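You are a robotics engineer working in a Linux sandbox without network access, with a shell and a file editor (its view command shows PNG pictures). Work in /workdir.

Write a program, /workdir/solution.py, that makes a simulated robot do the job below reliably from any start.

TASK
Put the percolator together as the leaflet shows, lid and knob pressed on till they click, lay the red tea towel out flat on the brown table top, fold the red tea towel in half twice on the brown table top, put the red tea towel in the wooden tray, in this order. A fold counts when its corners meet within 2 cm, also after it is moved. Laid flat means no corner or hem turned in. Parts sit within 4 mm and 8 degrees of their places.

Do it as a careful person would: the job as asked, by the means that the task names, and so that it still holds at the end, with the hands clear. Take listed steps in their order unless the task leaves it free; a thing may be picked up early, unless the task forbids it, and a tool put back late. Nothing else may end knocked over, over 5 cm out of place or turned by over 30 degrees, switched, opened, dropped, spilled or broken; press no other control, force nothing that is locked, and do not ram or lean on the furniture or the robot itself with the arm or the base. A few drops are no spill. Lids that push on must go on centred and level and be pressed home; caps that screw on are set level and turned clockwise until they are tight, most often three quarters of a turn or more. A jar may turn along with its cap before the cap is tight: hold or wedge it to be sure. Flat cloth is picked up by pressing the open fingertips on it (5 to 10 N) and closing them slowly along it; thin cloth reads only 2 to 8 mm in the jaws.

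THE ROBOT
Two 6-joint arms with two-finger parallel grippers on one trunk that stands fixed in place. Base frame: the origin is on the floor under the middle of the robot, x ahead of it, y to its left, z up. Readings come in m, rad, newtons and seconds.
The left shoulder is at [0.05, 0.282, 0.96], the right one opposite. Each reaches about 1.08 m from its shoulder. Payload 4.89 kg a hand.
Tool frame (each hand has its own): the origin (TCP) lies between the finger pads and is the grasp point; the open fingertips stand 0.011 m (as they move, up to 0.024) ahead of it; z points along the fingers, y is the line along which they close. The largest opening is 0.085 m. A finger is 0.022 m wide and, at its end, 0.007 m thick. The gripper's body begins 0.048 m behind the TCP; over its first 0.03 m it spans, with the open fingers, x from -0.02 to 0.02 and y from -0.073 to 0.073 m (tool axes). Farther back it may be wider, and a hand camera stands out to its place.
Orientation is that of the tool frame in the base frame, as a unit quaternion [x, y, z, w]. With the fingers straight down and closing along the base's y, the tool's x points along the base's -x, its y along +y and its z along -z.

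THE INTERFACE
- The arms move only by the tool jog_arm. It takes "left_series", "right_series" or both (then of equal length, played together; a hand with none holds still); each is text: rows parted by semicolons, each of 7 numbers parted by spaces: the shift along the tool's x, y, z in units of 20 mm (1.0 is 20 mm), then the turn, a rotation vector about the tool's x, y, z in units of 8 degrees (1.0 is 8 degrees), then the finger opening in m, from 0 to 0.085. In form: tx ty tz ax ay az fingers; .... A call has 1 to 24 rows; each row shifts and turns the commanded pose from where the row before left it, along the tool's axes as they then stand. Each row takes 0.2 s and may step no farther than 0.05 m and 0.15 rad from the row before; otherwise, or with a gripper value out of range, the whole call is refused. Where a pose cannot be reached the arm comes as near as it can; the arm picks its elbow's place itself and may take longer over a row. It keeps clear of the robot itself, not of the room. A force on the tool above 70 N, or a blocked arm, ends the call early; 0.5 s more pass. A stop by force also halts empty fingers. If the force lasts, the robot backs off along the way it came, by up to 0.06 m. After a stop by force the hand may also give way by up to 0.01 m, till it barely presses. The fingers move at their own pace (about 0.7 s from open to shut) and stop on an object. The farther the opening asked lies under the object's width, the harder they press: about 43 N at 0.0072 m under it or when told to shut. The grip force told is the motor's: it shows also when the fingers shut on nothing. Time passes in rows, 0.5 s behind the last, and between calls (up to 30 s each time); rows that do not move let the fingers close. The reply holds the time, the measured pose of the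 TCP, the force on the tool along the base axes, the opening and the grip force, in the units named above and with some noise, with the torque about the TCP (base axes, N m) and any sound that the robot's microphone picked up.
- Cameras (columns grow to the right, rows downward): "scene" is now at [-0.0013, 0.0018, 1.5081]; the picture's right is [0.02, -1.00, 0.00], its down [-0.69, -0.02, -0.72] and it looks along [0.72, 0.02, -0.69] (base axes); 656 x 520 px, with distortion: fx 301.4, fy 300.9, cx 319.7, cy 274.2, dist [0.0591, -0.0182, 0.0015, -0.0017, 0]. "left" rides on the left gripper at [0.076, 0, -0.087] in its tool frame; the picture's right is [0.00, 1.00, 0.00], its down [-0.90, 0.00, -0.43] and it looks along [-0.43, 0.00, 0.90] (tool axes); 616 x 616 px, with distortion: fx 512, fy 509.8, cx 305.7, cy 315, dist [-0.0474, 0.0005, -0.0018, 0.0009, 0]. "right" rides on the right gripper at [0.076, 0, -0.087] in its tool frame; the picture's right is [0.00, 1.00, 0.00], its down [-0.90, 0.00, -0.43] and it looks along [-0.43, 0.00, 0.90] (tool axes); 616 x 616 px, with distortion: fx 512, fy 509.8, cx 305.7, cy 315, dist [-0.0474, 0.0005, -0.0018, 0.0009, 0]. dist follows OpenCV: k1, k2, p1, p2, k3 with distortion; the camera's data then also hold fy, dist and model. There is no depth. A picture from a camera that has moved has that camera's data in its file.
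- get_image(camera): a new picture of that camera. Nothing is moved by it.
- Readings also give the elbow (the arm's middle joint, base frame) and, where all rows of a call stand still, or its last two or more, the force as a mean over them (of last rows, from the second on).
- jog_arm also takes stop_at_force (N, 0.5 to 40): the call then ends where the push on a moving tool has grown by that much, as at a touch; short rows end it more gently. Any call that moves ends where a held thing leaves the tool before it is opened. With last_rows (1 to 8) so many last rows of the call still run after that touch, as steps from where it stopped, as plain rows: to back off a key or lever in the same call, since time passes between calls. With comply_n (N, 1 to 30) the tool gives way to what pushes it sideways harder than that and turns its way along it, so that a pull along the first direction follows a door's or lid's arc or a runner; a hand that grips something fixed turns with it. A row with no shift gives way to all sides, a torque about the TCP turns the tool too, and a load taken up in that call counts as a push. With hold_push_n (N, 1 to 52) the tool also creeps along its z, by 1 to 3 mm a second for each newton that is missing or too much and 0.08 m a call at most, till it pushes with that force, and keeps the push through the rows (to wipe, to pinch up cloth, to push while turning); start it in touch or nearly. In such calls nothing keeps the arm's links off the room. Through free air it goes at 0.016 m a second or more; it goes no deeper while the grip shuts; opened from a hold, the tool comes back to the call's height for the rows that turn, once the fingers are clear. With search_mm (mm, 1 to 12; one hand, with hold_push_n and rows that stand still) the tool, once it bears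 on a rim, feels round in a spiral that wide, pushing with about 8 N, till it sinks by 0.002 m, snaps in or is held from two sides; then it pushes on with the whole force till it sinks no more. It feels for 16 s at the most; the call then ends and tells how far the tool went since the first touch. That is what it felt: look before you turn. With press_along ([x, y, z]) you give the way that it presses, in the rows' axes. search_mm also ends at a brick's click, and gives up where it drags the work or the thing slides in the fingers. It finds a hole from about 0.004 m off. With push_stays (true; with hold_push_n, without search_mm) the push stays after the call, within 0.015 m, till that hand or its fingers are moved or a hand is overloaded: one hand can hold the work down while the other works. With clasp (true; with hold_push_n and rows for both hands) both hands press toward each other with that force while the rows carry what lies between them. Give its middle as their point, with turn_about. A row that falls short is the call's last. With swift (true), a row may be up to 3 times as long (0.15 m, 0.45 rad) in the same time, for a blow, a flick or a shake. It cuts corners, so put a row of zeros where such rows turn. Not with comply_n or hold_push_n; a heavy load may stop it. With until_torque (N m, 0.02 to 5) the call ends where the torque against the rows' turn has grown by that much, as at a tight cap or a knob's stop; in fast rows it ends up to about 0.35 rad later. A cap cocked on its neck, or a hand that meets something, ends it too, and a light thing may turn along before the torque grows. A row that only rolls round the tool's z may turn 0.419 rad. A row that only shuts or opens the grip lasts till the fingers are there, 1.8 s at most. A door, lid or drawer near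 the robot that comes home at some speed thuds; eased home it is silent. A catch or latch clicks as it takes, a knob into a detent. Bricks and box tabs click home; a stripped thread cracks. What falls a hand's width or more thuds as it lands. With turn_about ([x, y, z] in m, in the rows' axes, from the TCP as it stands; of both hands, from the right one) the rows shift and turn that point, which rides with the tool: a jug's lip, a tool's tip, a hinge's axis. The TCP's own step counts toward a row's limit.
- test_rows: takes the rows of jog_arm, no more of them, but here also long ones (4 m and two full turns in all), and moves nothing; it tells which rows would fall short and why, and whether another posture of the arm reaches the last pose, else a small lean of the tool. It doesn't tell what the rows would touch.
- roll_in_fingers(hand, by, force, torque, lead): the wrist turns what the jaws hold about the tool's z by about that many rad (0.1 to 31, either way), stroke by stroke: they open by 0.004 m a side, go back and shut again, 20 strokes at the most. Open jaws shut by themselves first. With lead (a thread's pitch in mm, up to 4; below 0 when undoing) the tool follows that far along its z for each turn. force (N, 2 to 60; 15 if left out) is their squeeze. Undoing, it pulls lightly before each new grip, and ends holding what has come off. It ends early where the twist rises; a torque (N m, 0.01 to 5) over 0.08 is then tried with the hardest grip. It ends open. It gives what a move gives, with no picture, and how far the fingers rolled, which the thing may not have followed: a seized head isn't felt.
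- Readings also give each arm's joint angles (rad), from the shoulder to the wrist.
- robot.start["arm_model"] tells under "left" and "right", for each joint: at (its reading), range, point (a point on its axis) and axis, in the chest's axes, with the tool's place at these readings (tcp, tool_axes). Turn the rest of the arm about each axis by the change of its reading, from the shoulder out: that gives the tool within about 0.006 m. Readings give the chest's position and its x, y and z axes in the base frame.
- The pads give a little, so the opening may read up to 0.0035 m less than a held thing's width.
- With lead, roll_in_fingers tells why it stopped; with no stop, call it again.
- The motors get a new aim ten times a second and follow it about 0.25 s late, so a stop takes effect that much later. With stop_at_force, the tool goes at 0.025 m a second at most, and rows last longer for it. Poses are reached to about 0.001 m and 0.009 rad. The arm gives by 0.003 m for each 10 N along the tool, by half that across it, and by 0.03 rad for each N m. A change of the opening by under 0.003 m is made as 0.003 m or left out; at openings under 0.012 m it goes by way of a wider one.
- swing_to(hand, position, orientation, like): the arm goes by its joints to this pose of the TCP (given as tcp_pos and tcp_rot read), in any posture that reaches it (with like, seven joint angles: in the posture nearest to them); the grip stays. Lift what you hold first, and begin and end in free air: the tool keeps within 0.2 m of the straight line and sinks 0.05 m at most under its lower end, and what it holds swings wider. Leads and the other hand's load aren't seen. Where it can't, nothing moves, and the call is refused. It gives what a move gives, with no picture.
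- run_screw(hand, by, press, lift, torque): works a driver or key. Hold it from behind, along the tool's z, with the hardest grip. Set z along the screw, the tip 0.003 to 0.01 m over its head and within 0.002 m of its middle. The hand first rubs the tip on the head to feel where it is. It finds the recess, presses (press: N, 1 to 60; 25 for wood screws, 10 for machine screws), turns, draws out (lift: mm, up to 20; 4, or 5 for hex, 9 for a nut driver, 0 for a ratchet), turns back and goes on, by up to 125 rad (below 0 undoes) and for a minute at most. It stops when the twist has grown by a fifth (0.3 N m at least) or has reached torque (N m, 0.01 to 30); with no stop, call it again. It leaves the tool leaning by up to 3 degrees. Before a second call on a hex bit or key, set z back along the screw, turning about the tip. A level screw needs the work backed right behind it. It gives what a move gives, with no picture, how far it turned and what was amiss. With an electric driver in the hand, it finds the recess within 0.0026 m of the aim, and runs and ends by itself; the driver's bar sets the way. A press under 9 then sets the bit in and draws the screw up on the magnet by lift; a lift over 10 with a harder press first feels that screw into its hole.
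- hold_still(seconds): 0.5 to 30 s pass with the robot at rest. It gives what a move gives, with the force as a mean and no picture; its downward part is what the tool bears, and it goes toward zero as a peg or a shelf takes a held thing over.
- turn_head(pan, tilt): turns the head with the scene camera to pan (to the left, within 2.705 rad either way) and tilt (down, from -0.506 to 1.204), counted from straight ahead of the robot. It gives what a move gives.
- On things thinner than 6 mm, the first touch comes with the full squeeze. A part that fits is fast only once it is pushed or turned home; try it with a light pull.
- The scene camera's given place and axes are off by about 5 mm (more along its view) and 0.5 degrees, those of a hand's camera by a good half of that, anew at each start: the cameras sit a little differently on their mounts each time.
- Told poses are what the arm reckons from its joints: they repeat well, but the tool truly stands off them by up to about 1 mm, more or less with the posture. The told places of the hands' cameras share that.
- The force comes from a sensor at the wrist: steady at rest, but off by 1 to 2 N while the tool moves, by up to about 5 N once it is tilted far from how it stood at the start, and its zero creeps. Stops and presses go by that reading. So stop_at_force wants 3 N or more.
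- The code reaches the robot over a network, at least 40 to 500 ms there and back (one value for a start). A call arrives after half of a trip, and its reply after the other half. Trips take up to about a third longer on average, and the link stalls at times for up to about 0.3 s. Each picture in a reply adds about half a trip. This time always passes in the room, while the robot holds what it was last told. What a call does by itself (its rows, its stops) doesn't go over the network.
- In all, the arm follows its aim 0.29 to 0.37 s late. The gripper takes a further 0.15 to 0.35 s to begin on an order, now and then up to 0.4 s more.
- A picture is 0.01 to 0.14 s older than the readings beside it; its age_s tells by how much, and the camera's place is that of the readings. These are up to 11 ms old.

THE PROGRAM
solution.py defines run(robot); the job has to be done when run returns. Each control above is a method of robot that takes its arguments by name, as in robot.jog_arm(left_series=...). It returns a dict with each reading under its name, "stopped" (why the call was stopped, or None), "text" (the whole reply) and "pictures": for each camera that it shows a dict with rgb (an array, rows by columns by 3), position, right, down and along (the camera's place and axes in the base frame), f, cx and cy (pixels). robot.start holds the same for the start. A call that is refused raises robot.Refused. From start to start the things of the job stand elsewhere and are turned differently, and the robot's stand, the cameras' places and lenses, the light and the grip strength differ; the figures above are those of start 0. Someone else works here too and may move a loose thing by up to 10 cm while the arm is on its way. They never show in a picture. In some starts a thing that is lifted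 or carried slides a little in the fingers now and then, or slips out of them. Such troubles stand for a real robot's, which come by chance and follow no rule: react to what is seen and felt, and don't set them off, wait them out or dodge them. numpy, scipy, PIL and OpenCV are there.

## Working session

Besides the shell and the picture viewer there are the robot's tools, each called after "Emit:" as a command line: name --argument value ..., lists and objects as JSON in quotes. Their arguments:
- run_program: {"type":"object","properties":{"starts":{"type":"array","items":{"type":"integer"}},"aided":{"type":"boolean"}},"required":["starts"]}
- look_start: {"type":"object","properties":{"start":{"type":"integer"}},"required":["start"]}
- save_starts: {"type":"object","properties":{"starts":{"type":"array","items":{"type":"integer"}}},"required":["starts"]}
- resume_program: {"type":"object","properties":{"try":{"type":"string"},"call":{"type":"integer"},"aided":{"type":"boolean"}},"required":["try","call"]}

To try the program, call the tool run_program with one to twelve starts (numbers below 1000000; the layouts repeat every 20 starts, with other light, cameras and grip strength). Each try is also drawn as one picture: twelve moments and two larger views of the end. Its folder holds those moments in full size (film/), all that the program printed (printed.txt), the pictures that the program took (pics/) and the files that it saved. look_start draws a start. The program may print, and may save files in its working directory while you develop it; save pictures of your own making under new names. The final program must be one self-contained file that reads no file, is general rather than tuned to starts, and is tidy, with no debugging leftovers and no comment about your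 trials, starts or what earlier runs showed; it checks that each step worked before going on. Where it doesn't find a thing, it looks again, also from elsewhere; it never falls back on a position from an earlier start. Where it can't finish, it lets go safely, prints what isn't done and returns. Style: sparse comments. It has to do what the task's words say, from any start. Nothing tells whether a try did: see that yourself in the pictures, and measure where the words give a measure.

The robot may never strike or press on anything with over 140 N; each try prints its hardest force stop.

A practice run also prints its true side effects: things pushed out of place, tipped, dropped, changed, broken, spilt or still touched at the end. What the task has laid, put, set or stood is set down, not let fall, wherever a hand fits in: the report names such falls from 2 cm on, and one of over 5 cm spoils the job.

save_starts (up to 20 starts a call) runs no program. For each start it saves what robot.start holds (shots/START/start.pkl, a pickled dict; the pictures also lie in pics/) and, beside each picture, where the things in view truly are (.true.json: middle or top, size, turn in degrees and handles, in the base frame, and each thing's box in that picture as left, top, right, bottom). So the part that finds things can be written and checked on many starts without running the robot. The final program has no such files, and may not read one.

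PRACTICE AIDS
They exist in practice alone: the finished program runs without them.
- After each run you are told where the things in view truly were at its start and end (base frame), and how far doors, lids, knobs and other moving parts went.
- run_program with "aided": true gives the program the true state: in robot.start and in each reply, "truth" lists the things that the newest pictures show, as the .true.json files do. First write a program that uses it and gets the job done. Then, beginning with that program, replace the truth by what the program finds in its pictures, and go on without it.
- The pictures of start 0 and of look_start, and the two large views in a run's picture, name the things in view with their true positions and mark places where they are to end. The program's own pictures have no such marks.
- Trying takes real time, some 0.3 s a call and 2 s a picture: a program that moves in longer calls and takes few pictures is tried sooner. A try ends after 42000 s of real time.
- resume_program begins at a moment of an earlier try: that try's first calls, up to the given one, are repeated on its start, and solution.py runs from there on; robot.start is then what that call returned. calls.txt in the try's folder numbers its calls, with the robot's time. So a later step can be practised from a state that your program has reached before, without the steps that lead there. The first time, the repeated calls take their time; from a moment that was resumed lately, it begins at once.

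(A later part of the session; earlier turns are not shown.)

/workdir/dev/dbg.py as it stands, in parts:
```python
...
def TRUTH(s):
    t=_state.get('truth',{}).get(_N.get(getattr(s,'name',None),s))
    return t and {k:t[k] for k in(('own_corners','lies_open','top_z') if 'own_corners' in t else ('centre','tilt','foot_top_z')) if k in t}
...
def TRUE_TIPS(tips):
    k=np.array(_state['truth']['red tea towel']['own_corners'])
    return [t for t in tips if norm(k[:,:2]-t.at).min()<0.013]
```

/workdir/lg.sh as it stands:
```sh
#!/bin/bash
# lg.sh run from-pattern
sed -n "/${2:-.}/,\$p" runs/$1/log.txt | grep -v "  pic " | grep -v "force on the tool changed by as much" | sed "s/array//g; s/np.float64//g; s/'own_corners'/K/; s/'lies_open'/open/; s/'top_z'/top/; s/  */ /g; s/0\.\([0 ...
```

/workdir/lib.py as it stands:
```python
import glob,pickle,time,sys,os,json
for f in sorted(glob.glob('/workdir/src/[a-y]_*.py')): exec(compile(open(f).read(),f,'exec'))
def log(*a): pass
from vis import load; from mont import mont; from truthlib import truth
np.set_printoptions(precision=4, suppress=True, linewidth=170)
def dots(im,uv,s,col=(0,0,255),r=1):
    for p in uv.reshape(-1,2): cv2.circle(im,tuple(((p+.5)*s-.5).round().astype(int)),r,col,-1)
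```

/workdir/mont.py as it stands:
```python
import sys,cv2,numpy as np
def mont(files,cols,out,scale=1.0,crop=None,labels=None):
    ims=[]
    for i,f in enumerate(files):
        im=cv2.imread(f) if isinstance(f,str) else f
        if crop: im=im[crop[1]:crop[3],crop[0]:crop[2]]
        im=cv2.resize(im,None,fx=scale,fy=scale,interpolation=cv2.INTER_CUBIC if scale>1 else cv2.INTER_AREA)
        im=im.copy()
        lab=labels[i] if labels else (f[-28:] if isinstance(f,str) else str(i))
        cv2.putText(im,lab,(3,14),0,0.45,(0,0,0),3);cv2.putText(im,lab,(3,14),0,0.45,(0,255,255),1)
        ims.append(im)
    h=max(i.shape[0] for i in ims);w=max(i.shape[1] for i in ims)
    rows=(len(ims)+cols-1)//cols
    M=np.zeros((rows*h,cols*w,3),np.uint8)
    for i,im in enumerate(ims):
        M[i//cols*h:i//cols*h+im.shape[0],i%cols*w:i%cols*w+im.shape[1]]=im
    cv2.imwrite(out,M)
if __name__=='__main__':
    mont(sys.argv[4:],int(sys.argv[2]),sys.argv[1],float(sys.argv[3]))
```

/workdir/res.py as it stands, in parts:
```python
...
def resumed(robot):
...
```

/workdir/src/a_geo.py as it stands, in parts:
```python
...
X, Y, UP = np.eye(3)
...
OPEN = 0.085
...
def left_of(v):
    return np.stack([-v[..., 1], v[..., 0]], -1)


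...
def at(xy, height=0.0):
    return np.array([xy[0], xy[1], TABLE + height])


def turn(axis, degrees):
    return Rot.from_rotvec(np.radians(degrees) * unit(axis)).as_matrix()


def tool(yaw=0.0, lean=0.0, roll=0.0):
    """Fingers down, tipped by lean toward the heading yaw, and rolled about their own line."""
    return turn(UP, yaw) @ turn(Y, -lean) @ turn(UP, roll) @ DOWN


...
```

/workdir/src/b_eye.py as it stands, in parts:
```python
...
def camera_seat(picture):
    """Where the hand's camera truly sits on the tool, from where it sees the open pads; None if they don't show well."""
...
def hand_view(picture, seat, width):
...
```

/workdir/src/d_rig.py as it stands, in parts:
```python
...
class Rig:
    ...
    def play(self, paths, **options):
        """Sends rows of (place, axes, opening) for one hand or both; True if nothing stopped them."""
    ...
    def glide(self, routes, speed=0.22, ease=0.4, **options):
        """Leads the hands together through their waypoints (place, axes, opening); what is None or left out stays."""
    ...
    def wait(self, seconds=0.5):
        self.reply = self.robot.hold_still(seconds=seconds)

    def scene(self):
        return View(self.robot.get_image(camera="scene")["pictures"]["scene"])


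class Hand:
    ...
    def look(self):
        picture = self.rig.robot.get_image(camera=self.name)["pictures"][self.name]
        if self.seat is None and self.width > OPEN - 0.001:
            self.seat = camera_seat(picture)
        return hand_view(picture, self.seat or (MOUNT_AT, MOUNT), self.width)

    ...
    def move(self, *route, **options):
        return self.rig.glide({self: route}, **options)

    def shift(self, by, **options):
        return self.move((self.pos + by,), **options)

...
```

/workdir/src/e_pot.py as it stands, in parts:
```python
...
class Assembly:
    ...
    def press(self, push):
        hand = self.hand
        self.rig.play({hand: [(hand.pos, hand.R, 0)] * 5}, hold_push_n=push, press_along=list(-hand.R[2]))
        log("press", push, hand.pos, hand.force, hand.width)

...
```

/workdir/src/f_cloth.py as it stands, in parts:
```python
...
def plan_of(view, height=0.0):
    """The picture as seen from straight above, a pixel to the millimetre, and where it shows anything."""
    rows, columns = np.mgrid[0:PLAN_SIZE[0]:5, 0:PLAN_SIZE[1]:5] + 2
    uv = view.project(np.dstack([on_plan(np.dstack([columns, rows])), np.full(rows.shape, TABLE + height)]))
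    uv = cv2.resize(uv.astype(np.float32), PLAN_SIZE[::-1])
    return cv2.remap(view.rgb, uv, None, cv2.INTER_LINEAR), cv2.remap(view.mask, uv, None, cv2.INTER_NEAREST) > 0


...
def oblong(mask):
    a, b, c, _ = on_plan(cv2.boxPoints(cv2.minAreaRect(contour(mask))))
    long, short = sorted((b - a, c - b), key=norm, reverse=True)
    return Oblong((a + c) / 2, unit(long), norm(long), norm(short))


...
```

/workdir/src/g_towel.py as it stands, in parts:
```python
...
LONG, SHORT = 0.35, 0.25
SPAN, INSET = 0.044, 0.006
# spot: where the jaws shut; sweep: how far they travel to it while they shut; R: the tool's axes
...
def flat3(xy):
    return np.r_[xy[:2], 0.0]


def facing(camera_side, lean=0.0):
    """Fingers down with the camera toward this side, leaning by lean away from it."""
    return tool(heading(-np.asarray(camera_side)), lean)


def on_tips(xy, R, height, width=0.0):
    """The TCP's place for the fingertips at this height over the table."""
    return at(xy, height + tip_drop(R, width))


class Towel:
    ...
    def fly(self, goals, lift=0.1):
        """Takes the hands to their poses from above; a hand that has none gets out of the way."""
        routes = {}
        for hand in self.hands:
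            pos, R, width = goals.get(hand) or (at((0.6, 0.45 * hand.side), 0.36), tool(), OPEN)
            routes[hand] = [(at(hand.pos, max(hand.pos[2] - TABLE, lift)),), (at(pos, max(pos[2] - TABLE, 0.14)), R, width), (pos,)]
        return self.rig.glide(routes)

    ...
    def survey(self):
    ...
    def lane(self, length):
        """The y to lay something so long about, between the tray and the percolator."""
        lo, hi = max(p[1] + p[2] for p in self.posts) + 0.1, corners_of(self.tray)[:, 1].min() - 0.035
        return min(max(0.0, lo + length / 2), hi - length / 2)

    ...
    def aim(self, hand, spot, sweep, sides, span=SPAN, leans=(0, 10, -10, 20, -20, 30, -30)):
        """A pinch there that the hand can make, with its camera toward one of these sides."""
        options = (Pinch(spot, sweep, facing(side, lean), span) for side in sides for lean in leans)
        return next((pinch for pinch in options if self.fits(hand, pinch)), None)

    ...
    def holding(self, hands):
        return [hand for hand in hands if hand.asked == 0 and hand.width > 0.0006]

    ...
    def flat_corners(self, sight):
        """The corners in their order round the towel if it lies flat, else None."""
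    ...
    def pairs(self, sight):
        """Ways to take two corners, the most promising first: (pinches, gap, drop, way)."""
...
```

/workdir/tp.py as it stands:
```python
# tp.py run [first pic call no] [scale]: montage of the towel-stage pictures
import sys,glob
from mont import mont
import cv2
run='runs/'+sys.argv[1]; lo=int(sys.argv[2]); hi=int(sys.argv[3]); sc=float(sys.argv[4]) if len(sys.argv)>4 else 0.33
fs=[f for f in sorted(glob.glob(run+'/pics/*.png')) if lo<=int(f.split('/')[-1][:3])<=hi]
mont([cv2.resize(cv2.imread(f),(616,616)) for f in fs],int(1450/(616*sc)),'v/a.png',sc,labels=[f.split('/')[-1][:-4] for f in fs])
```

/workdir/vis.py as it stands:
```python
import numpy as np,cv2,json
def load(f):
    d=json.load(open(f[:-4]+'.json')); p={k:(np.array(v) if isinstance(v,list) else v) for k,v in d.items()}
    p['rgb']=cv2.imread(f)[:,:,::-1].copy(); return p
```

View /workdir/v/a.png

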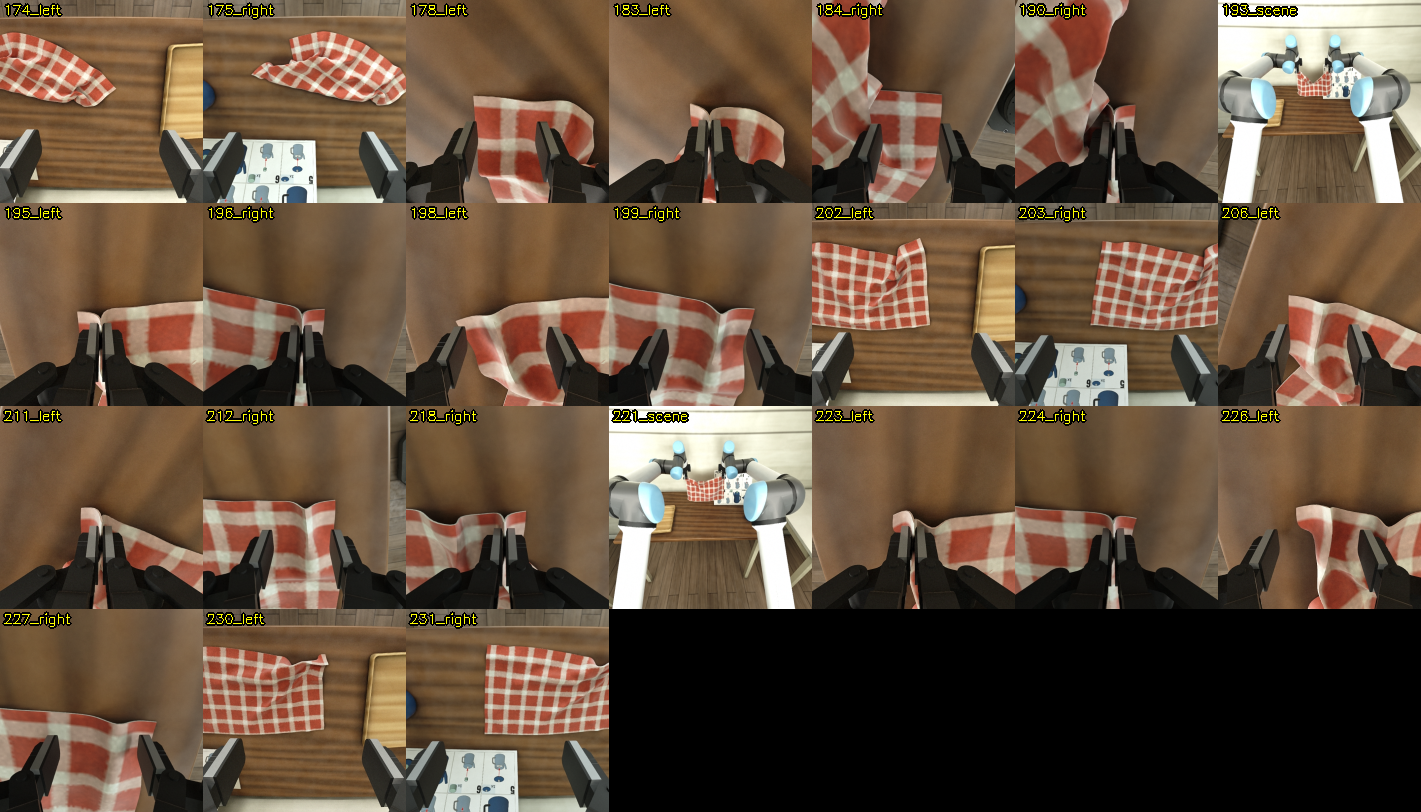

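```bash
cd /workdir
cat > dev/x2.py <<'E'
def shot(rig, what, hands):
    for h in hands: h.look()
    log(what, [(h.pos, round(h.width, 4), h.force) for h in hands], TRUTH("red tea towel"))

def pinch2(self, pinches):
    rig = self.rig
    self.fly({hand: (on_tips(p.spot - p.sweep, p.R, 0.04, p.span), p.R, p.span) for hand, p in pinches.items()})
    rig.glide({hand: [(on_tips(p.spot - p.sweep, p.R, 0.004, p.span), p.R)] for hand, p in pinches.items()}, speed=0.05)
    shares = np.r_[0, 0, 0, 0, np.linspace(0, 1, 10)[1:], 1, 1]
    rig.play({hand: [(hand.pos + flat3(p.sweep) * max(0, s - 0.2 * (s < 1)), p.R, p.span * (1 - s)) for s in shares] for hand, p in pinches.items()}, hold_push_n=7)
    log('pinched', [(h.pos, h.force) for h in pinches])
    rig.glide({hand: [(hand.pos + UP * 0.009, None, 0)] for hand in pinches}, speed=0.05, ease=0.2)
    shot(rig, 'lifted', pinches)
    return self.holding(pinches)

def drape(self, hands, ends, way, drop, upright, lean=25, drag=0.05, stretch=False, floor=0.004):
    rig = self.rig
    def tipped(hand, a): return turn(flat3(left_of(way)), a) @ upright[hand]
    def place(hand, back, height): return at(ends[hand] - way * back, height)
    run = drop - 0.03 + drag
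    rig.glide({h: [(h.pos + UP * 0.04,), (at((h.pos[:2] + place(h, run, 0)[:2]) / 2, drop + 0.07), tipped(h, lean / 3)), (place(h, run, drop + 0.06), tipped(h, lean))] for h in hands}, speed=0.15)
    rig.wait(); rig.scene()
    log('hung', [(h.pos, h.width, h.force) for h in hands], TRUTH("red tea towel"))
    if stretch:
        rig.glide({h: [(h.pos + Y * h.side * 0.07,)] for h in hands}, speed=0.01, ease=0, stop_at_force=4)
        rig.scene()
        log('taut', [(h.pos, h.width, h.force) for h in hands], TRUTH("red tea towel"))
        rig.wait()
        log('taut', [(h.pos, h.width, h.force) for h in hands])
        ends = {h: np.array([ends[h][0], h.pos[1]]) for h in hands}
    rig.glide({h: [(place(h, run - 0.015, drop + 0.015),), (place(h, drag, 0.055), tipped(h, lean * 0.7)), (on_tips(ends[h], upright[h], floor), upright[h])] for h in hands}, speed=0.12)
    shot(rig, 'down', hands)

def run(robot):
    rig, pot, towel = resumed(robot)
    L, R = hands = rig.left, rig.right
    sight = towel.survey()
    pair = towel.pairs(sight._replace(tips=TRUE_TIPS(sight.tips)))
    if len(pinch2(towel, pair[0])) < 2: return
    mid = towel.lane(0.45)
    drape(towel, hands, {h: np.array([0.69, mid + h.side * 0.15]) for h in hands}, -X[:2], 0.235, {h: tool(0, 0, -90 * np.sign(h.R[1, 0])) for h in hands}, 30, stretch=True)
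    shares = np.r_[0, 0, 0, np.linspace(0, 1, 8)[1:], 1, 1]
    rig.play({h: [(h.pos - X * 0.024 * s, h.R, 0.044 * s) for s in shares] for h in hands}, hold_push_n=4)
    shot(rig, 'opened', hands)
    rig.play({h: [(h.pos + (Y * h.side * 0.006 - X * 0.012) * s, h.R, 0.044) for s in (0, 0, .25, .5, .75, 1)] for h in hands}, hold_push_n=4)
    shot(rig, 'smoothed', hands)
    rig.glide({h: [(h.pos + UP * 0.04,)] for h in hands}, speed=0.06)
    sight = towel.survey(); log('FLAT', bool(towel.flat_corners(sight)))
    s = oblong(sight.mask); along = s.along * np.sign(s.along[1])
    pinches = {h: towel.aim(h, s.centre + h.side * along * (s.length / 2 - 0.028), np.zeros(2), (h.side * along,)) for h in hands}
    if len(pinch2(towel, pinches)) < 2: return
    gap = s.length - 0.056
    drape(towel, hands, {h: np.array([0.71, mid + h.side * gap / 2]) for h in hands}, -X[:2], s.width / 2, {h: facing((0, h.side)) for h in hands}, 25, floor=0.008)
    rig.play({h: [(h.pos - X * 0.015 * k, h.R, 0.03 * k) for k in (0.3, 0.6, 1, 1)] for h in hands})
    shot(rig, 'opened', hands)
    rig.glide({h: [(h.pos + UP * 0.04,)] for h in hands}, speed=0.06)
    sight = towel.survey(); towel.flat_corners(sight)
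    s = oblong(sight.mask); along = s.along * np.sign(s.along[1])
    p = towel.aim(L, s.centre + 0.01 * left_of(-along), np.zeros(2), (left_of(along),), 0.05)
    if not pinch2(towel, {L: p}): return
    drape(towel, [L], {L: np.array([0.78, mid + 0.12])}, Y[:2], s.length / 2, {L: tool()}, 25, floor=0.01)
    rig.play({h: [(h.pos + Y * 0.015 * k, h.R, 0.004 + 0.03 * k) for k in (0.3, 0.6, 1, 1)] for h in [L]})
    shot(rig, 'opened', [L])
    L.shift(UP * 0.05, speed=0.06)
    sight = towel.survey(); towel.flat_corners(sight)
E
python3 - <<'E'
exec(open('/workdir/lib.py').read())
way=np.array([-1.,0]); print(turn(flat3(left_of(way)),25)@tool()[:,2], tool(0,25)[:,2])
print(facing((0,1))[:,0], tool(0,0,-90)[:,0])
E
python3 res.py 010_start55 dev/x2.py
```

```text
[ 0.4226  0.     -0.9063] [ 0.4226  0.     -0.9063]
[-0.  1.  0.] [-0.  1.  0.]
```

Emit:
resume_program --try "010_start55" --call 140 --aided true

```text
start 55: the program ran to its end; ended at 365 s after 65 calls; force stops 0; side effects: none; picture: runs/012_start55/film.png
truly, at the start (base frame, m): percolator pot middle [0.802, -0.204, 0.802], turned 174.0 degrees; pump stem middle [0.657, 0.053, 0.798], turned -151.0 degrees; grounds basket middle [0.888, -0.45, 0.759], turned -70.0 degrees; spreader disc middle [0.685, -0.053, 0.747], turned 28.0 degrees; percolator lid middle [0.725, -0.394, 0.754], turned 33.0 degrees; lid knob middle [0.671, -0.207, 0.753], turned -172.0 degrees; red tea towel middle [0.901, 0.158, 0.759], its own corners [[0.801, 0.152, 0.741], [0.894, 0.202, 0.741], [1.053, 0.233, 0.741], [0.909, 0.085, 0.741]], 28% lying open; brown table top top [0.91, 0.1, 0.74], turned -90.0 degrees; wooden tray inside top [0.802, 0.432, 0.744], turned -86.0 degrees
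truly, at the end (base frame, m): percolator pot middle [0.802, -0.459, 0.802], turned 173.0 degrees; percolator lid middle [0.804, -0.46, 0.873], turned 46.0 degrees; lid knob middle [0.804, -0.46, 0.89], turned -177.0 degrees; red tea towel middle [0.767, 0.029, 0.746], its own corners [[0.83, -0.067, 0.756], [0.808, -0.088, 0.742], [0.845, -0.07, 0.741], [0.819, -0.048, 0.741]], 29% lying open; brown table top top [0.91, 0.1, 0.74], turned -90.0 degrees; wooden tray inside top [0.802, 0.432, 0.744], turned -86.0 degrees
```

```bash
cd /workdir && ./lg.sh 012_start55 . 360; python3 tp.py 012_start55 0 999 0.33
```

```text
255.5 sight True [ .745 -.037] [([0.79, .183], 86, (0.58)), ([.655, -.177], 95, (0.44)), ([.748, -.291], 68, (-0.83))] {K: [[.744, -.283, .757], [.655, -.176, .742], [.789, .183, .741], [.735, 0.05, .745]], open: 0.49, top: .776}
255.5 pair [.789 .182] [ .654 -.176] False .299 -1
267.9 pinched [(([.810, .133, .765]), ([-2. , 2.9, 8.3])), (([ .698 , -.145, .765]), ([-2.1, -0.4, 6.5]))]
269.1 lifted [(([0.81 , .132, .771]), .002, ([0.4, 0.3, 0. ])), (([ .698, -.145, .771]), .002, ([ 0. , -0.3, -0.1]))] {K: [[0.74, -.284, 0.75], [.687, -0.17, .741], [.825, .148, .746], [.735, 0.05, .748]], open: 0.44, top: .777}
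275.0 hung [(([.944, .151, 1.0353]), .002, ([ 0. , -0.9, -2.1])), (([ .945, -.150, 1.0344]), .002, ([ 0.1, 0.2, -0.7]))] {K: [[1.003, -.186, .802], [.958, -.171, .995], [.956, .171, 1.013], [.993, 0.18, .804]], open: 0.26, top: 1.028}
281.4 taut [(([.944, .191 , 1.0358]), .002, ([ 1.3, -3.9, -1.4])), (([ .945, -.189, 1.0342]), .002, ([ 0.4, 3.6, -0.4]))] {K: [[.977, -.207, .794], [.959, -.206, .995], [.956, .211, 1.013], [.971, .198, .799]], open: 0.12, top: 1.029}
282.8 taut [(([.944, .191 , 1.0357]), .002, ([ 1.5, -4.3, -1.2])), (([ .945, -.189, 1.0342]), .002, ([ 0.6, 3.4, -0.5]))]
287.4 down [(([.692, .190, .767]), .002, ([ 0.2, -2.5, 1.4])), (([ .690, -.189, .769]), .002, ([0.7, 3.3, 0.3]))] {K: [[.913, -.211, .751], [.705, -.205, .741], [.692, .211, .742], [.915, .198, .741]], open: 0.84, top: .761}
291.1 opened [(([.668, .191, .764]), .044, ([0.1, 0.1, 3.1])), (([ .666, -.189, .764]), .044, ([ 1.1, -0.4, 3.1]))] {K: [[0.91, -.208, 0.75], [.701, -0.2, 0.74], [.692, .212, .741], [0.91, .202, .741]], open: 0.85, top: .755}
293.7 smoothed [(([.656, .196, .764]), .044, ([ 1.1, -2.3, 3.1])), (([ .654, -.194, .764]), .044, ([1.6, 3.1, 4.8]))] {K: [[.898, -.209, .751], [0.69, -.205, 0.74], [.687, .214, .741], [.899, .199, .741]], open: 0.88, top: .754}
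300.0 sight True [ .777 -.008] [([.661, .205], 90, (0.67)), ([.653, -.211], 93, (0.56)), ([.896, .196], 90, (0.52)), ([.895, -0.22], 84, (0.5))] {K: [[.889, -.218, 0.75], [.686, -.204, .741], [.691, .202, .741], [.895, .193, .741]], open: 0.86, top: .752}
300.0 flat? Oblong(centre=([ .777, -.007]), along=([.018, .999]), length=(.422), width=(.242)) .967
300.0 FLAT True
318.9 pinched [(([.781 , .175, .765]), ([-1.6, 0.1, 6.5])), (([ .774, -.190, .765]), ([-1.6, -0.2, 8. ]))]
320.1 lifted [(([.781 , .175, .771]), .002, ([-0.4, 0.4, -0.4])), (([ .774, -.190, .770]), .002, ([ 0. , 0.5, -0.5]))] {K: [[.872, -.219, 0.75], [.698, -.204, .741], [.699, .202, .741], [0.88, .192, .741]], open: 0.77, top: .764}
324.6 hung [(([.851, .183, .921]), .002, ([-0.2, -1.2, -1.1])), (([ .851, -.185 , .921]), .002, ([ 0.2, 0.3, -0.9]))] {K: [[.882, -.208, .803], [.873, -.203, .764], [.871, .206, .764], [.871, .202, .806]], open: 0.16, top: .915}
327.9 down [(([0.71 , .184 , .771]), .002, ([ 0.2, -0.2, 1.1])), (([ .710, -.182, .771]), .002, ([ 0.6, -0.2, 0.9]))] {K: [[.813, -.208, .751], [.847, -0.2, .742], [.845, .207, .741], [.812, .204, .743]], open: 0.53, top: .765}
330.0 opened [(([.695, .184, .771]), 0.03, ([0.9, 0.4, 0.5])), (([ .695, -.183 , .772 ]), .030, ([ 0.3, -0.2, -0.1]))] {K: [[.811, -.208, .752], [.845, -.201, .742], [.842, .208, .741], [.809, .204, .743]], open: 0.55, top: .755}
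336.4 sight True [.773 .000] [([.692, .205], 90, (0.75)), ([.696, -.209], 89, (0.48)), ([.846, .208], 93, (0.45)), ([.849, -.201], 93, (0.26))] {K: [[.811, -.208, .752], [.845, -.201, .742], [.842, .208, .741], [.809, .204, .743]], open: 0.55, top: .755}
336.4 flat? Oblong(centre=([ .771, -.001]), along=([-.007, 1. ]), length=(.420), width=(.156)) .945
346.9 pinched [(([ .782, -.001, .766]), ([-0.3, 0.9, 5.7]))]
348.1 lifted [(([ .781, -.001, .771]), .002, ([-0.4, -0.1, 1.1]))] {K: [[.826, -.186, .751], [.853, -.184, .742], [.847, .186, .741], [.813, .183, .743]], open: 0.49, top: .768}
353.0 hung [(([ .780, -.109, 1.0109]), .002, ([-0.5, -1.2, -0.3]))] {K: [[.838, -.165, 0.82], [.813, -0.15, 0.79], [.831, -.116, .794], [.808, -.132, .802]], open: 0.07, top: 1.004}
357.4 down [(([.781 , .118, .773]), .002, ([-0.7, -0.8, 1.8]))] {K: [[.831, -.067, .755], [.808, -.089, .742], [.845, -0.07, .741], [.819, -.049, .741]], open: 0.28, top: .775}
359.3 opened [(([.781, .134, .773]), .034, ([-0.6, -1. , 0.7]))] {K: [[0.83, -.067, .756], [.808, -.088, .742], [.845, -0.07, .741], [.819, -.048, .741]], open: 0.29, top: .775}
364.8 sight True [.774 .024] [([.847, -0.07], 95, (0.5)), ([0.7, -.077], 93, (0.43)), ([.707, .131], 98, (0.14)), ([.819, .136], 128, (-2.46)), ([.808, -.087], 134, (-3.03))] {K: [[0.83, -.067, .756], [.808, -.088, .742], [.845, -0.07, .741], [.819, -.048, .741]], open: 0.29, top: .775}
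364.8 flat? Oblong(centre=([.775, .025]), along=([.023, .999]), length=(.225), width=(.152)) .913
```

View /workdir/v/a.png

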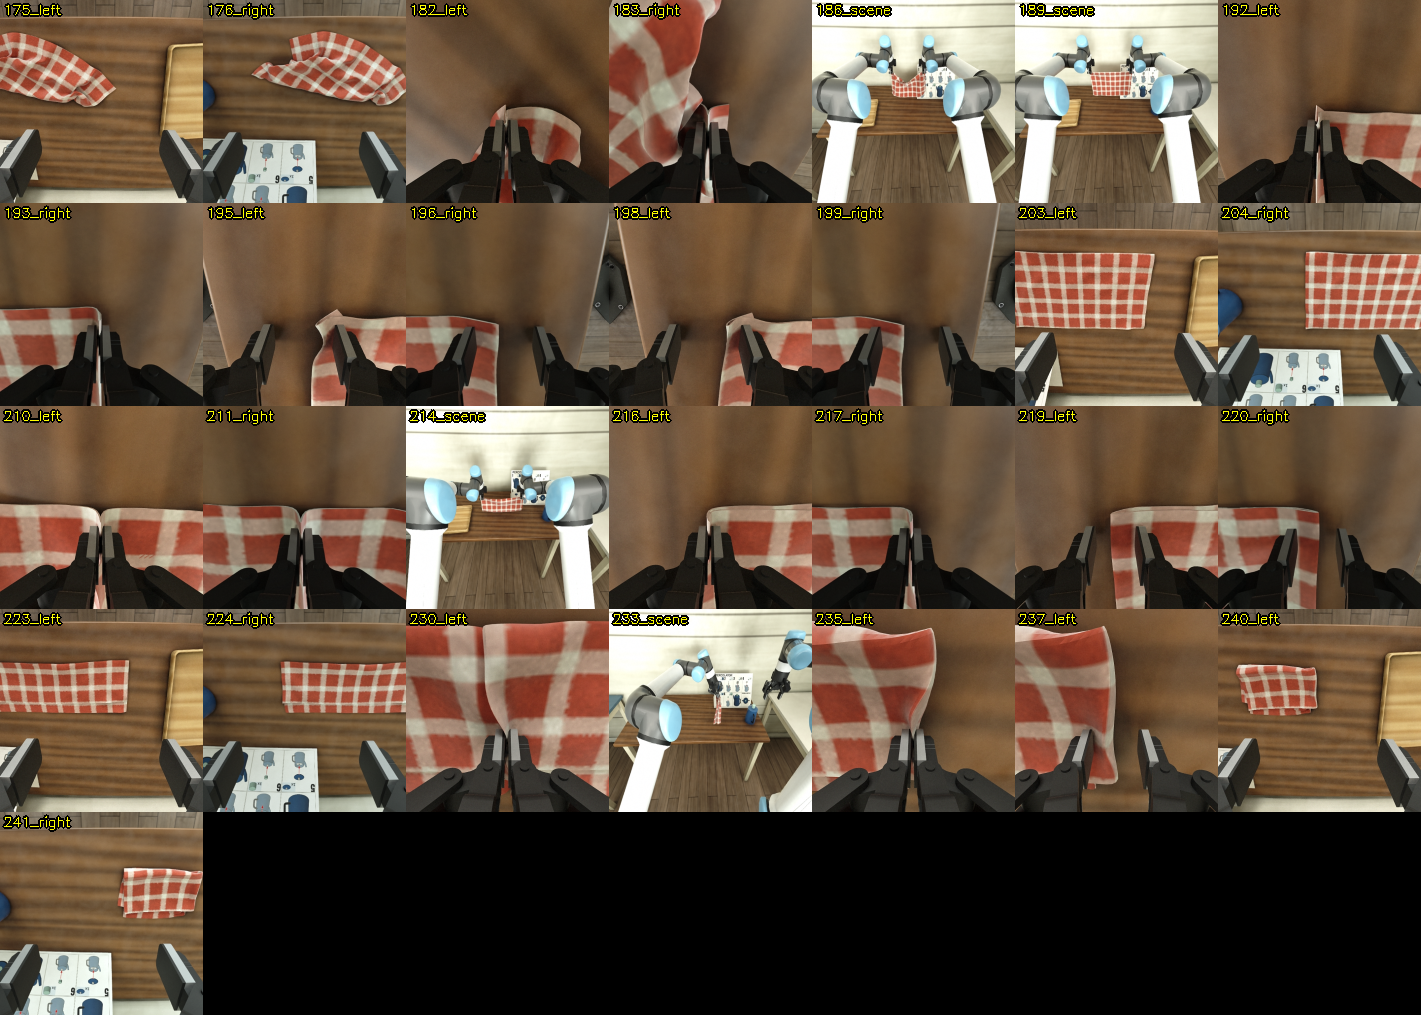

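```bash
cd /workdir && cat > t9.py <<'E'
exec(open('lib.py').read())
def views(run,names):
    seats={c:camera_seat(load('runs/%s/pics/000_%s.png'%(run[1],c))) for c in('left','right')}
    return [hand_view(load('runs/%s/pics/%s.png'%(run[0],n)),seats[n[4:]],OPEN) for n in names]
if __name__=='__main__':
    ims=[]
    for names in (('203_left','204_right'),('223_left','224_right'),('240_left','241_right')):
        for v in views(('012_start55','010_start55'),names):
            rgb,seen=plan_of(v); ims.append(np.ascontiguousarray(rgb[60:380,300:800,::-1]))
    mont(ims,2,'v/a.png',1.4)
E
python3 t9.py
```

```text
(no output)
```

View /workdir/v/a.png

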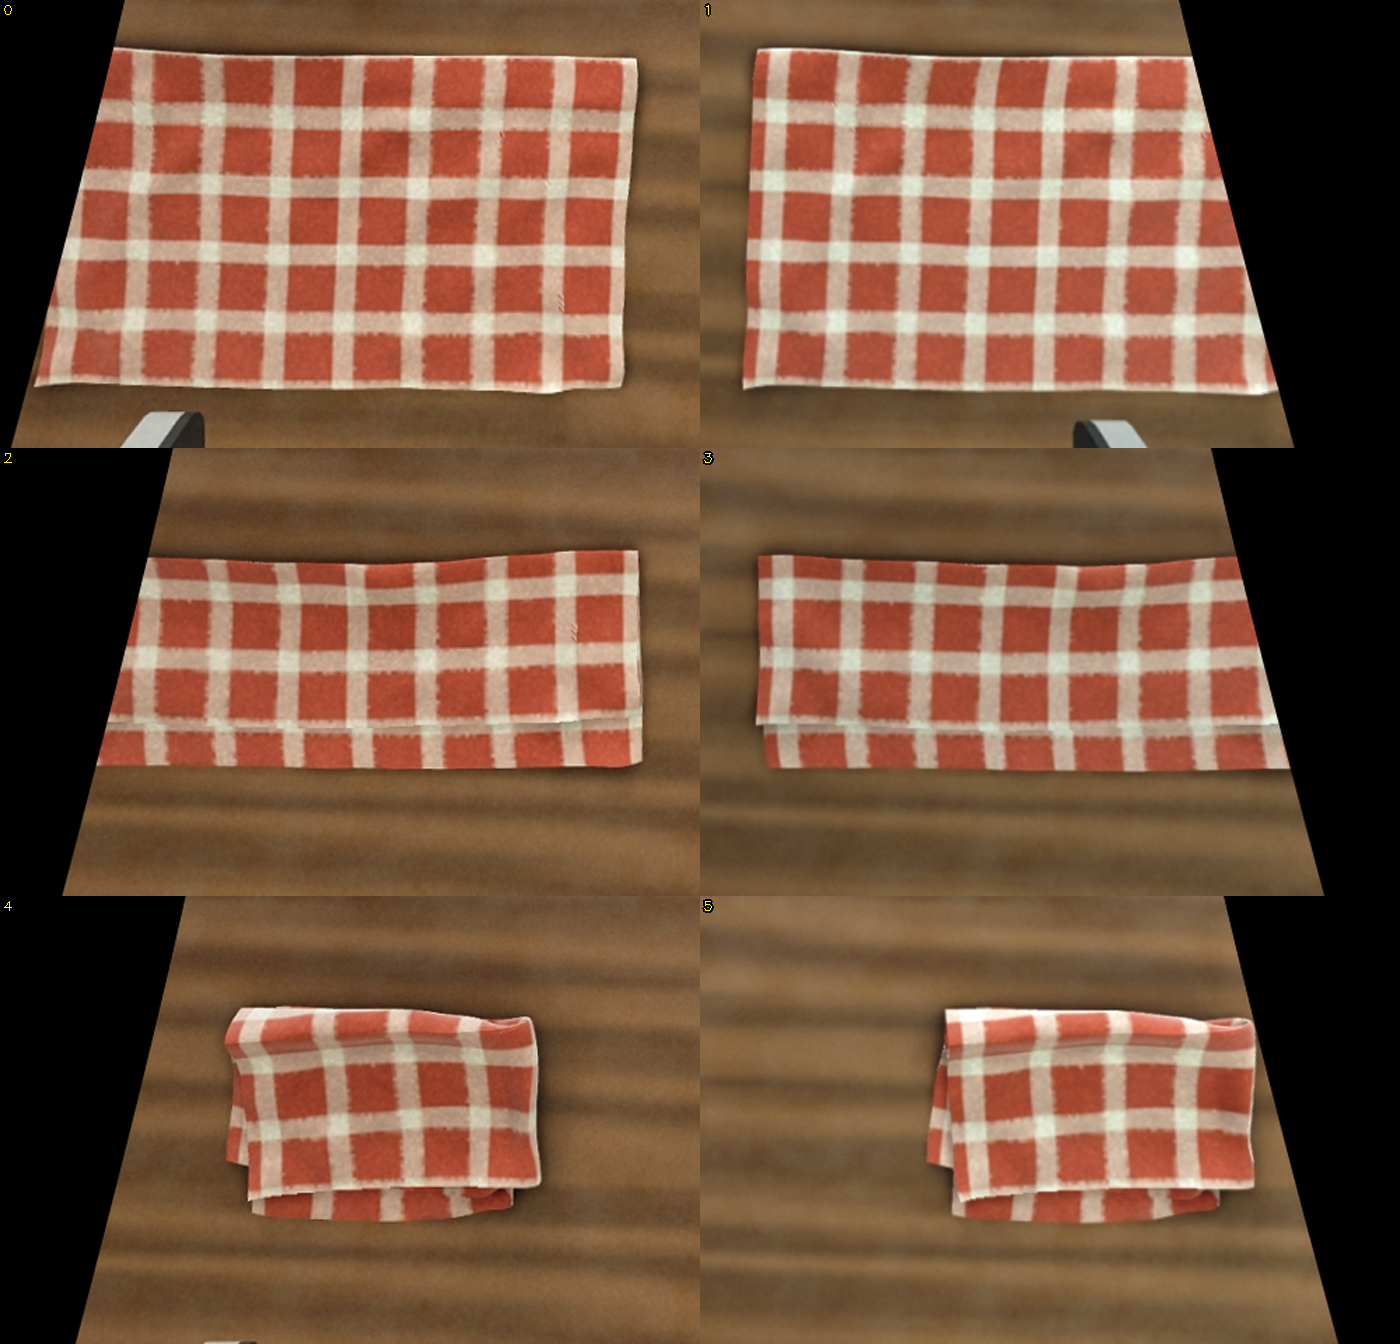

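```bash
cd /workdir && grep -E "lifted|hung" runs/012_start55/log.txt | sed 's/array//g' | cut -c1-170; python3 - <<'E'
from mont import mont
import cv2
r='runs/012_start55/'
sc=cv2.imread(r+'pics/233_scene.png')[160:320,240:400]; sc=cv2.resize(sc,(616,616),interpolation=cv2.INTER_CUBIC)
s2=cv2.imread(r+'pics/214_scene.png')[150:330,220:400]; s2=cv2.resize(s2,(616,616),interpolation=cv2.INTER_CUBIC)
mont([r+'pics/230_left.png',sc,r+'pics/235_left.png',s2,r+'pics/193_right.png',r+'pics/195_left.png'],3,'v/a.png',0.75)
E
ls runs/012_start55/film
```

```text
269.1 lifted [(([0.81  , 0.1329, 0.7711]), 0.0024, ([0.4, 0.3, 0. ])), (([ 0.6981, -0.1453,  0.7714]), 0.0028, ([ 0. , -0.3, -0.1]))] {'own_corners': [[0.74, -0.284, 0.75
275.0 hung [(([0.9442, 0.1515, 1.0353]), 0.0024, ([ 0. , -0.9, -2.1])), (([ 0.9455, -0.1501,  1.0344]), 0.0028, ([ 0.1,  0.2, -0.7]))] {'own_corners': [[1.003, -0.186, 0.
320.1 lifted [(([0.781 , 0.1754, 0.7718]), 0.0024, ([-0.4,  0.4, -0.4])), (([ 0.7741, -0.1907,  0.7707]), 0.0024, ([ 0. ,  0.5, -0.5]))] {'own_corners': [[0.872, -0.219, 
324.6 hung [(([0.8513, 0.1839, 0.9213]), 0.0024, ([-0.2, -1.2, -1.1])), (([ 0.8516, -0.185 ,  0.9216]), 0.002, ([ 0.2,  0.3, -0.9]))] {'own_corners': [[0.882, -0.208, 0.8
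348.1 lifted [(([ 0.7817, -0.0014,  0.7719]), 0.0024, ([-0.4, -0.1,  1.1]))] {'own_corners': [[0.826, -0.186, 0.751], [0.853, -0.184, 0.742], [0.847, 0.186, 0.741], [0.81
353.0 hung [(([ 0.7801, -0.1091,  1.0109]), 0.002, ([-0.5, -1.2, -0.3]))] {'own_corners': [[0.838, -0.165, 0.82], [0.813, -0.15, 0.79], [0.831, -0.116, 0.794], [0.808, -0
00_249s.png
01_264s.png
02_275s.png
03_275s.png
04_282s.png
05_300s.png
06_319s.png
07_325s.png
08_342s.png
09_342s.png
10_353s.png
11_365s.png
```

View /workdir/v/a.png

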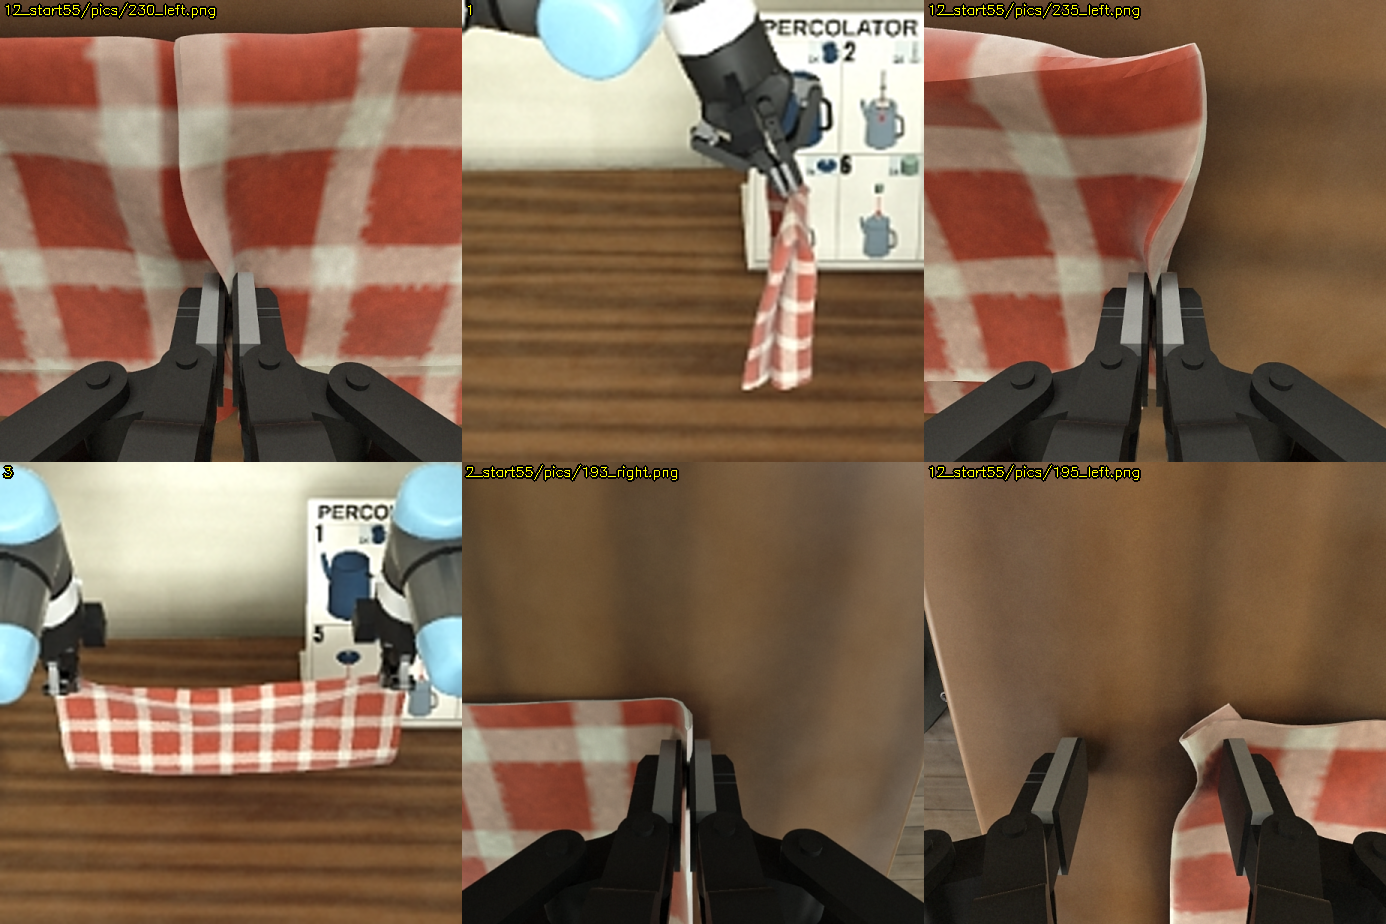

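```bash
cd /workdir
python3 - <<'E'
s=open('/workdir/dev/x2.py').read()
s=s[:s.index('def run(robot)')]
s=s.replace("def pinch2(self, pinches):","def pinch2(self, pinches, push=7):").replace("hold_push_n=7","hold_push_n=push")
s=s.replace("floor=0.004):","floor=0.004, flap=False):")
s=s.replace("""    rig.glide({h: [(place(h, run - 0.015""","""    if flap:
        rig.glide({h: [(place(h, run - 0.015, drop + 0.015),), (place(h, drag - 0.01, 0.065), tipped(h, 0)), (place(h, -0.012, 0.052), tipped(h, -20))] for h in hands}, speed=0.12)
        shot(rig, 'low', hands)
        rig.glide({h: [(place(h, 0.008, 0.03), tipped(h, -15)), (on_tips(ends[h] - 0.006 * way, upright[h], floor), upright[h])] for h in hands}, speed=0.05)
    else: rig.glide({h: [(place(h, run - 0.015""")
open('/workdir/dev/xlib.py','w').write(s)
E
sed -i 's/SPAN, INSET = 0.044, 0.006/SPAN, INSET = 0.044, 0.012/' src/g_towel.py
cat dev/xlib.py - > dev/x3.py <<'E'
def run(robot):
    rig, pot, towel = resumed(robot)
    L, R = hands = rig.left, rig.right
    sight = towel.survey()
    pair = towel.pairs(sight._replace(tips=TRUE_TIPS(sight.tips)))
    if len(pinch2(towel, pair[0])) < 2: return
    mid = towel.lane(0.45)
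    drape(towel, hands, {h: np.array([0.72, mid + h.side * 0.15]) for h in hands}, -X[:2], 0.235, {h: tool(0, 0, -90 * np.sign(h.R[1, 0])) for h in hands}, 30, drag=0.03, stretch=True, flap=True)
    shares = np.r_[0, 0, 0, np.linspace(0, 1, 8)[1:], 1, 1]
    rig.play({h: [(h.pos - X * 0.024 * s, h.R, 0.044 * s) for s in shares] for h in hands}, hold_push_n=4)
    shot(rig, 'opened', hands)
    rig.play({h: [(h.pos + (Y * h.side * 0.003 - X * 0.03) * s, h.R, 0.044) for s in (0, 0, .2, .4, .6, .8, 1)] for h in hands}, hold_push_n=4)
    shot(rig, 'smoothed', hands)
    rig.glide({h: [(h.pos + UP * 0.04,)] for h in hands}, speed=0.06)
    sight = towel.survey(); log('FLAT', bool(towel.flat_corners(sight)))
    s = oblong(sight.mask); along = s.along * np.sign(s.along[1])
    pinches = {h: towel.aim(h, s.centre + h.side * along * (s.length / 2 - 0.028), np.zeros(2), (h.side * along,)) for h in hands}
    if len(pinch2(towel, pinches)) < 2: return
    gap = s.length - 0.054
    drape(towel, hands, {h: np.array([0.83, mid + h.side * gap / 2]) for h in hands}, X[:2], s.width / 2, {h: facing((0, h.side)) for h in hands}, 15, floor=0.008)
    rig.play({h: [(h.pos + X * 0.015 * k, h.R, 0.03 * k) for k in (0.3, 0.6, 1, 1)] for h in hands})
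    rig.glide({h: [(h.pos + UP * 0.04,)] for h in hands}, speed=0.06)
    sight = towel.survey(); towel.flat_corners(sight)
    s = oblong(sight.mask); along = s.along * np.sign(s.along[1]); across = left_of(along)
    def test(h, inset, span, sweep, push, side=0.025):
        inward = -h.side * along
        start = s.centre - inward * (s.length / 2 - inset - span / 2) + across * (s.width / 2 - side)
        p = towel.aim(h, start + inward * sweep * span / 2, inward * sweep * span / 2, (across,), span)
        log('TEST', inset, span, sweep, push)
        pinch2(towel, {h: p}, push)
        low = h.pos
        h.move((low + UP * 0.07 + flat3(inward) * 0.02,), speed=0.1)
        shot(rig, 'up', [h])
        h.move((low - UP * 0.003 - flat3(inward) * 0.004,), speed=0.06)
        h.move((low - UP * 0.003,), speed=0.06)
        rig.play({h: [(h.pos - flat3(p.sweep) * k, h.R, span * k) for k in (0.3, 0.6, 1, 1)]})
        h.shift(UP * 0.05)
    test(L, 0.012, 0.044, 1, 10)
    test(R, -0.004, 0.044, 1, 7)
    towel.survey()
E
python3 res.py 010_start55 dev/x3.py
```

```text
(no output)
```

Emit:
resume_program --try "010_start55" --call 140 --aided true

```text
start 55: the program ran to its end; ended at 390 s after 75 calls; force stops 0; side effects: none; picture: runs/013_start55/film.png
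truly, at the start (base frame, m): percolator pot middle [0.802, -0.204, 0.802], turned 174.0 degrees; pump stem middle [0.657, 0.053, 0.798], turned -151.0 degrees; grounds basket middle [0.888, -0.45, 0.759], turned -70.0 degrees; spreader disc middle [0.685, -0.053, 0.747], turned 28.0 degrees; percolator lid middle [0.725, -0.394, 0.754], turned 33.0 degrees; lid knob middle [0.671, -0.207, 0.753], turned -172.0 degrees; red tea towel middle [0.901, 0.158, 0.759], its own corners [[0.801, 0.152, 0.741], [0.894, 0.202, 0.741], [1.053, 0.233, 0.741], [0.909, 0.085, 0.741]], 28% lying open; brown table top top [0.91, 0.1, 0.74], turned -90.0 degrees; wooden tray inside top [0.802, 0.432, 0.744], turned -86.0 degrees
truly, at the end (base frame, m): percolator pot middle [0.802, -0.459, 0.802], turned 173.0 degrees; percolator lid middle [0.804, -0.46, 0.873], turned 46.0 degrees; lid knob middle [0.804, -0.46, 0.89], turned -177.0 degrees; red tea towel middle [0.769, -0.001, 0.745], its own corners [[0.738, -0.213, 0.741], [0.674, -0.198, 0.741], [0.733, 0.158, 0.741], [0.732, 0.199, 0.744]], 51% lying open; brown table top top [0.91, 0.1, 0.74], turned -90.0 degrees; wooden tray inside top [0.802, 0.432, 0.744], turned -86.0 degrees
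```

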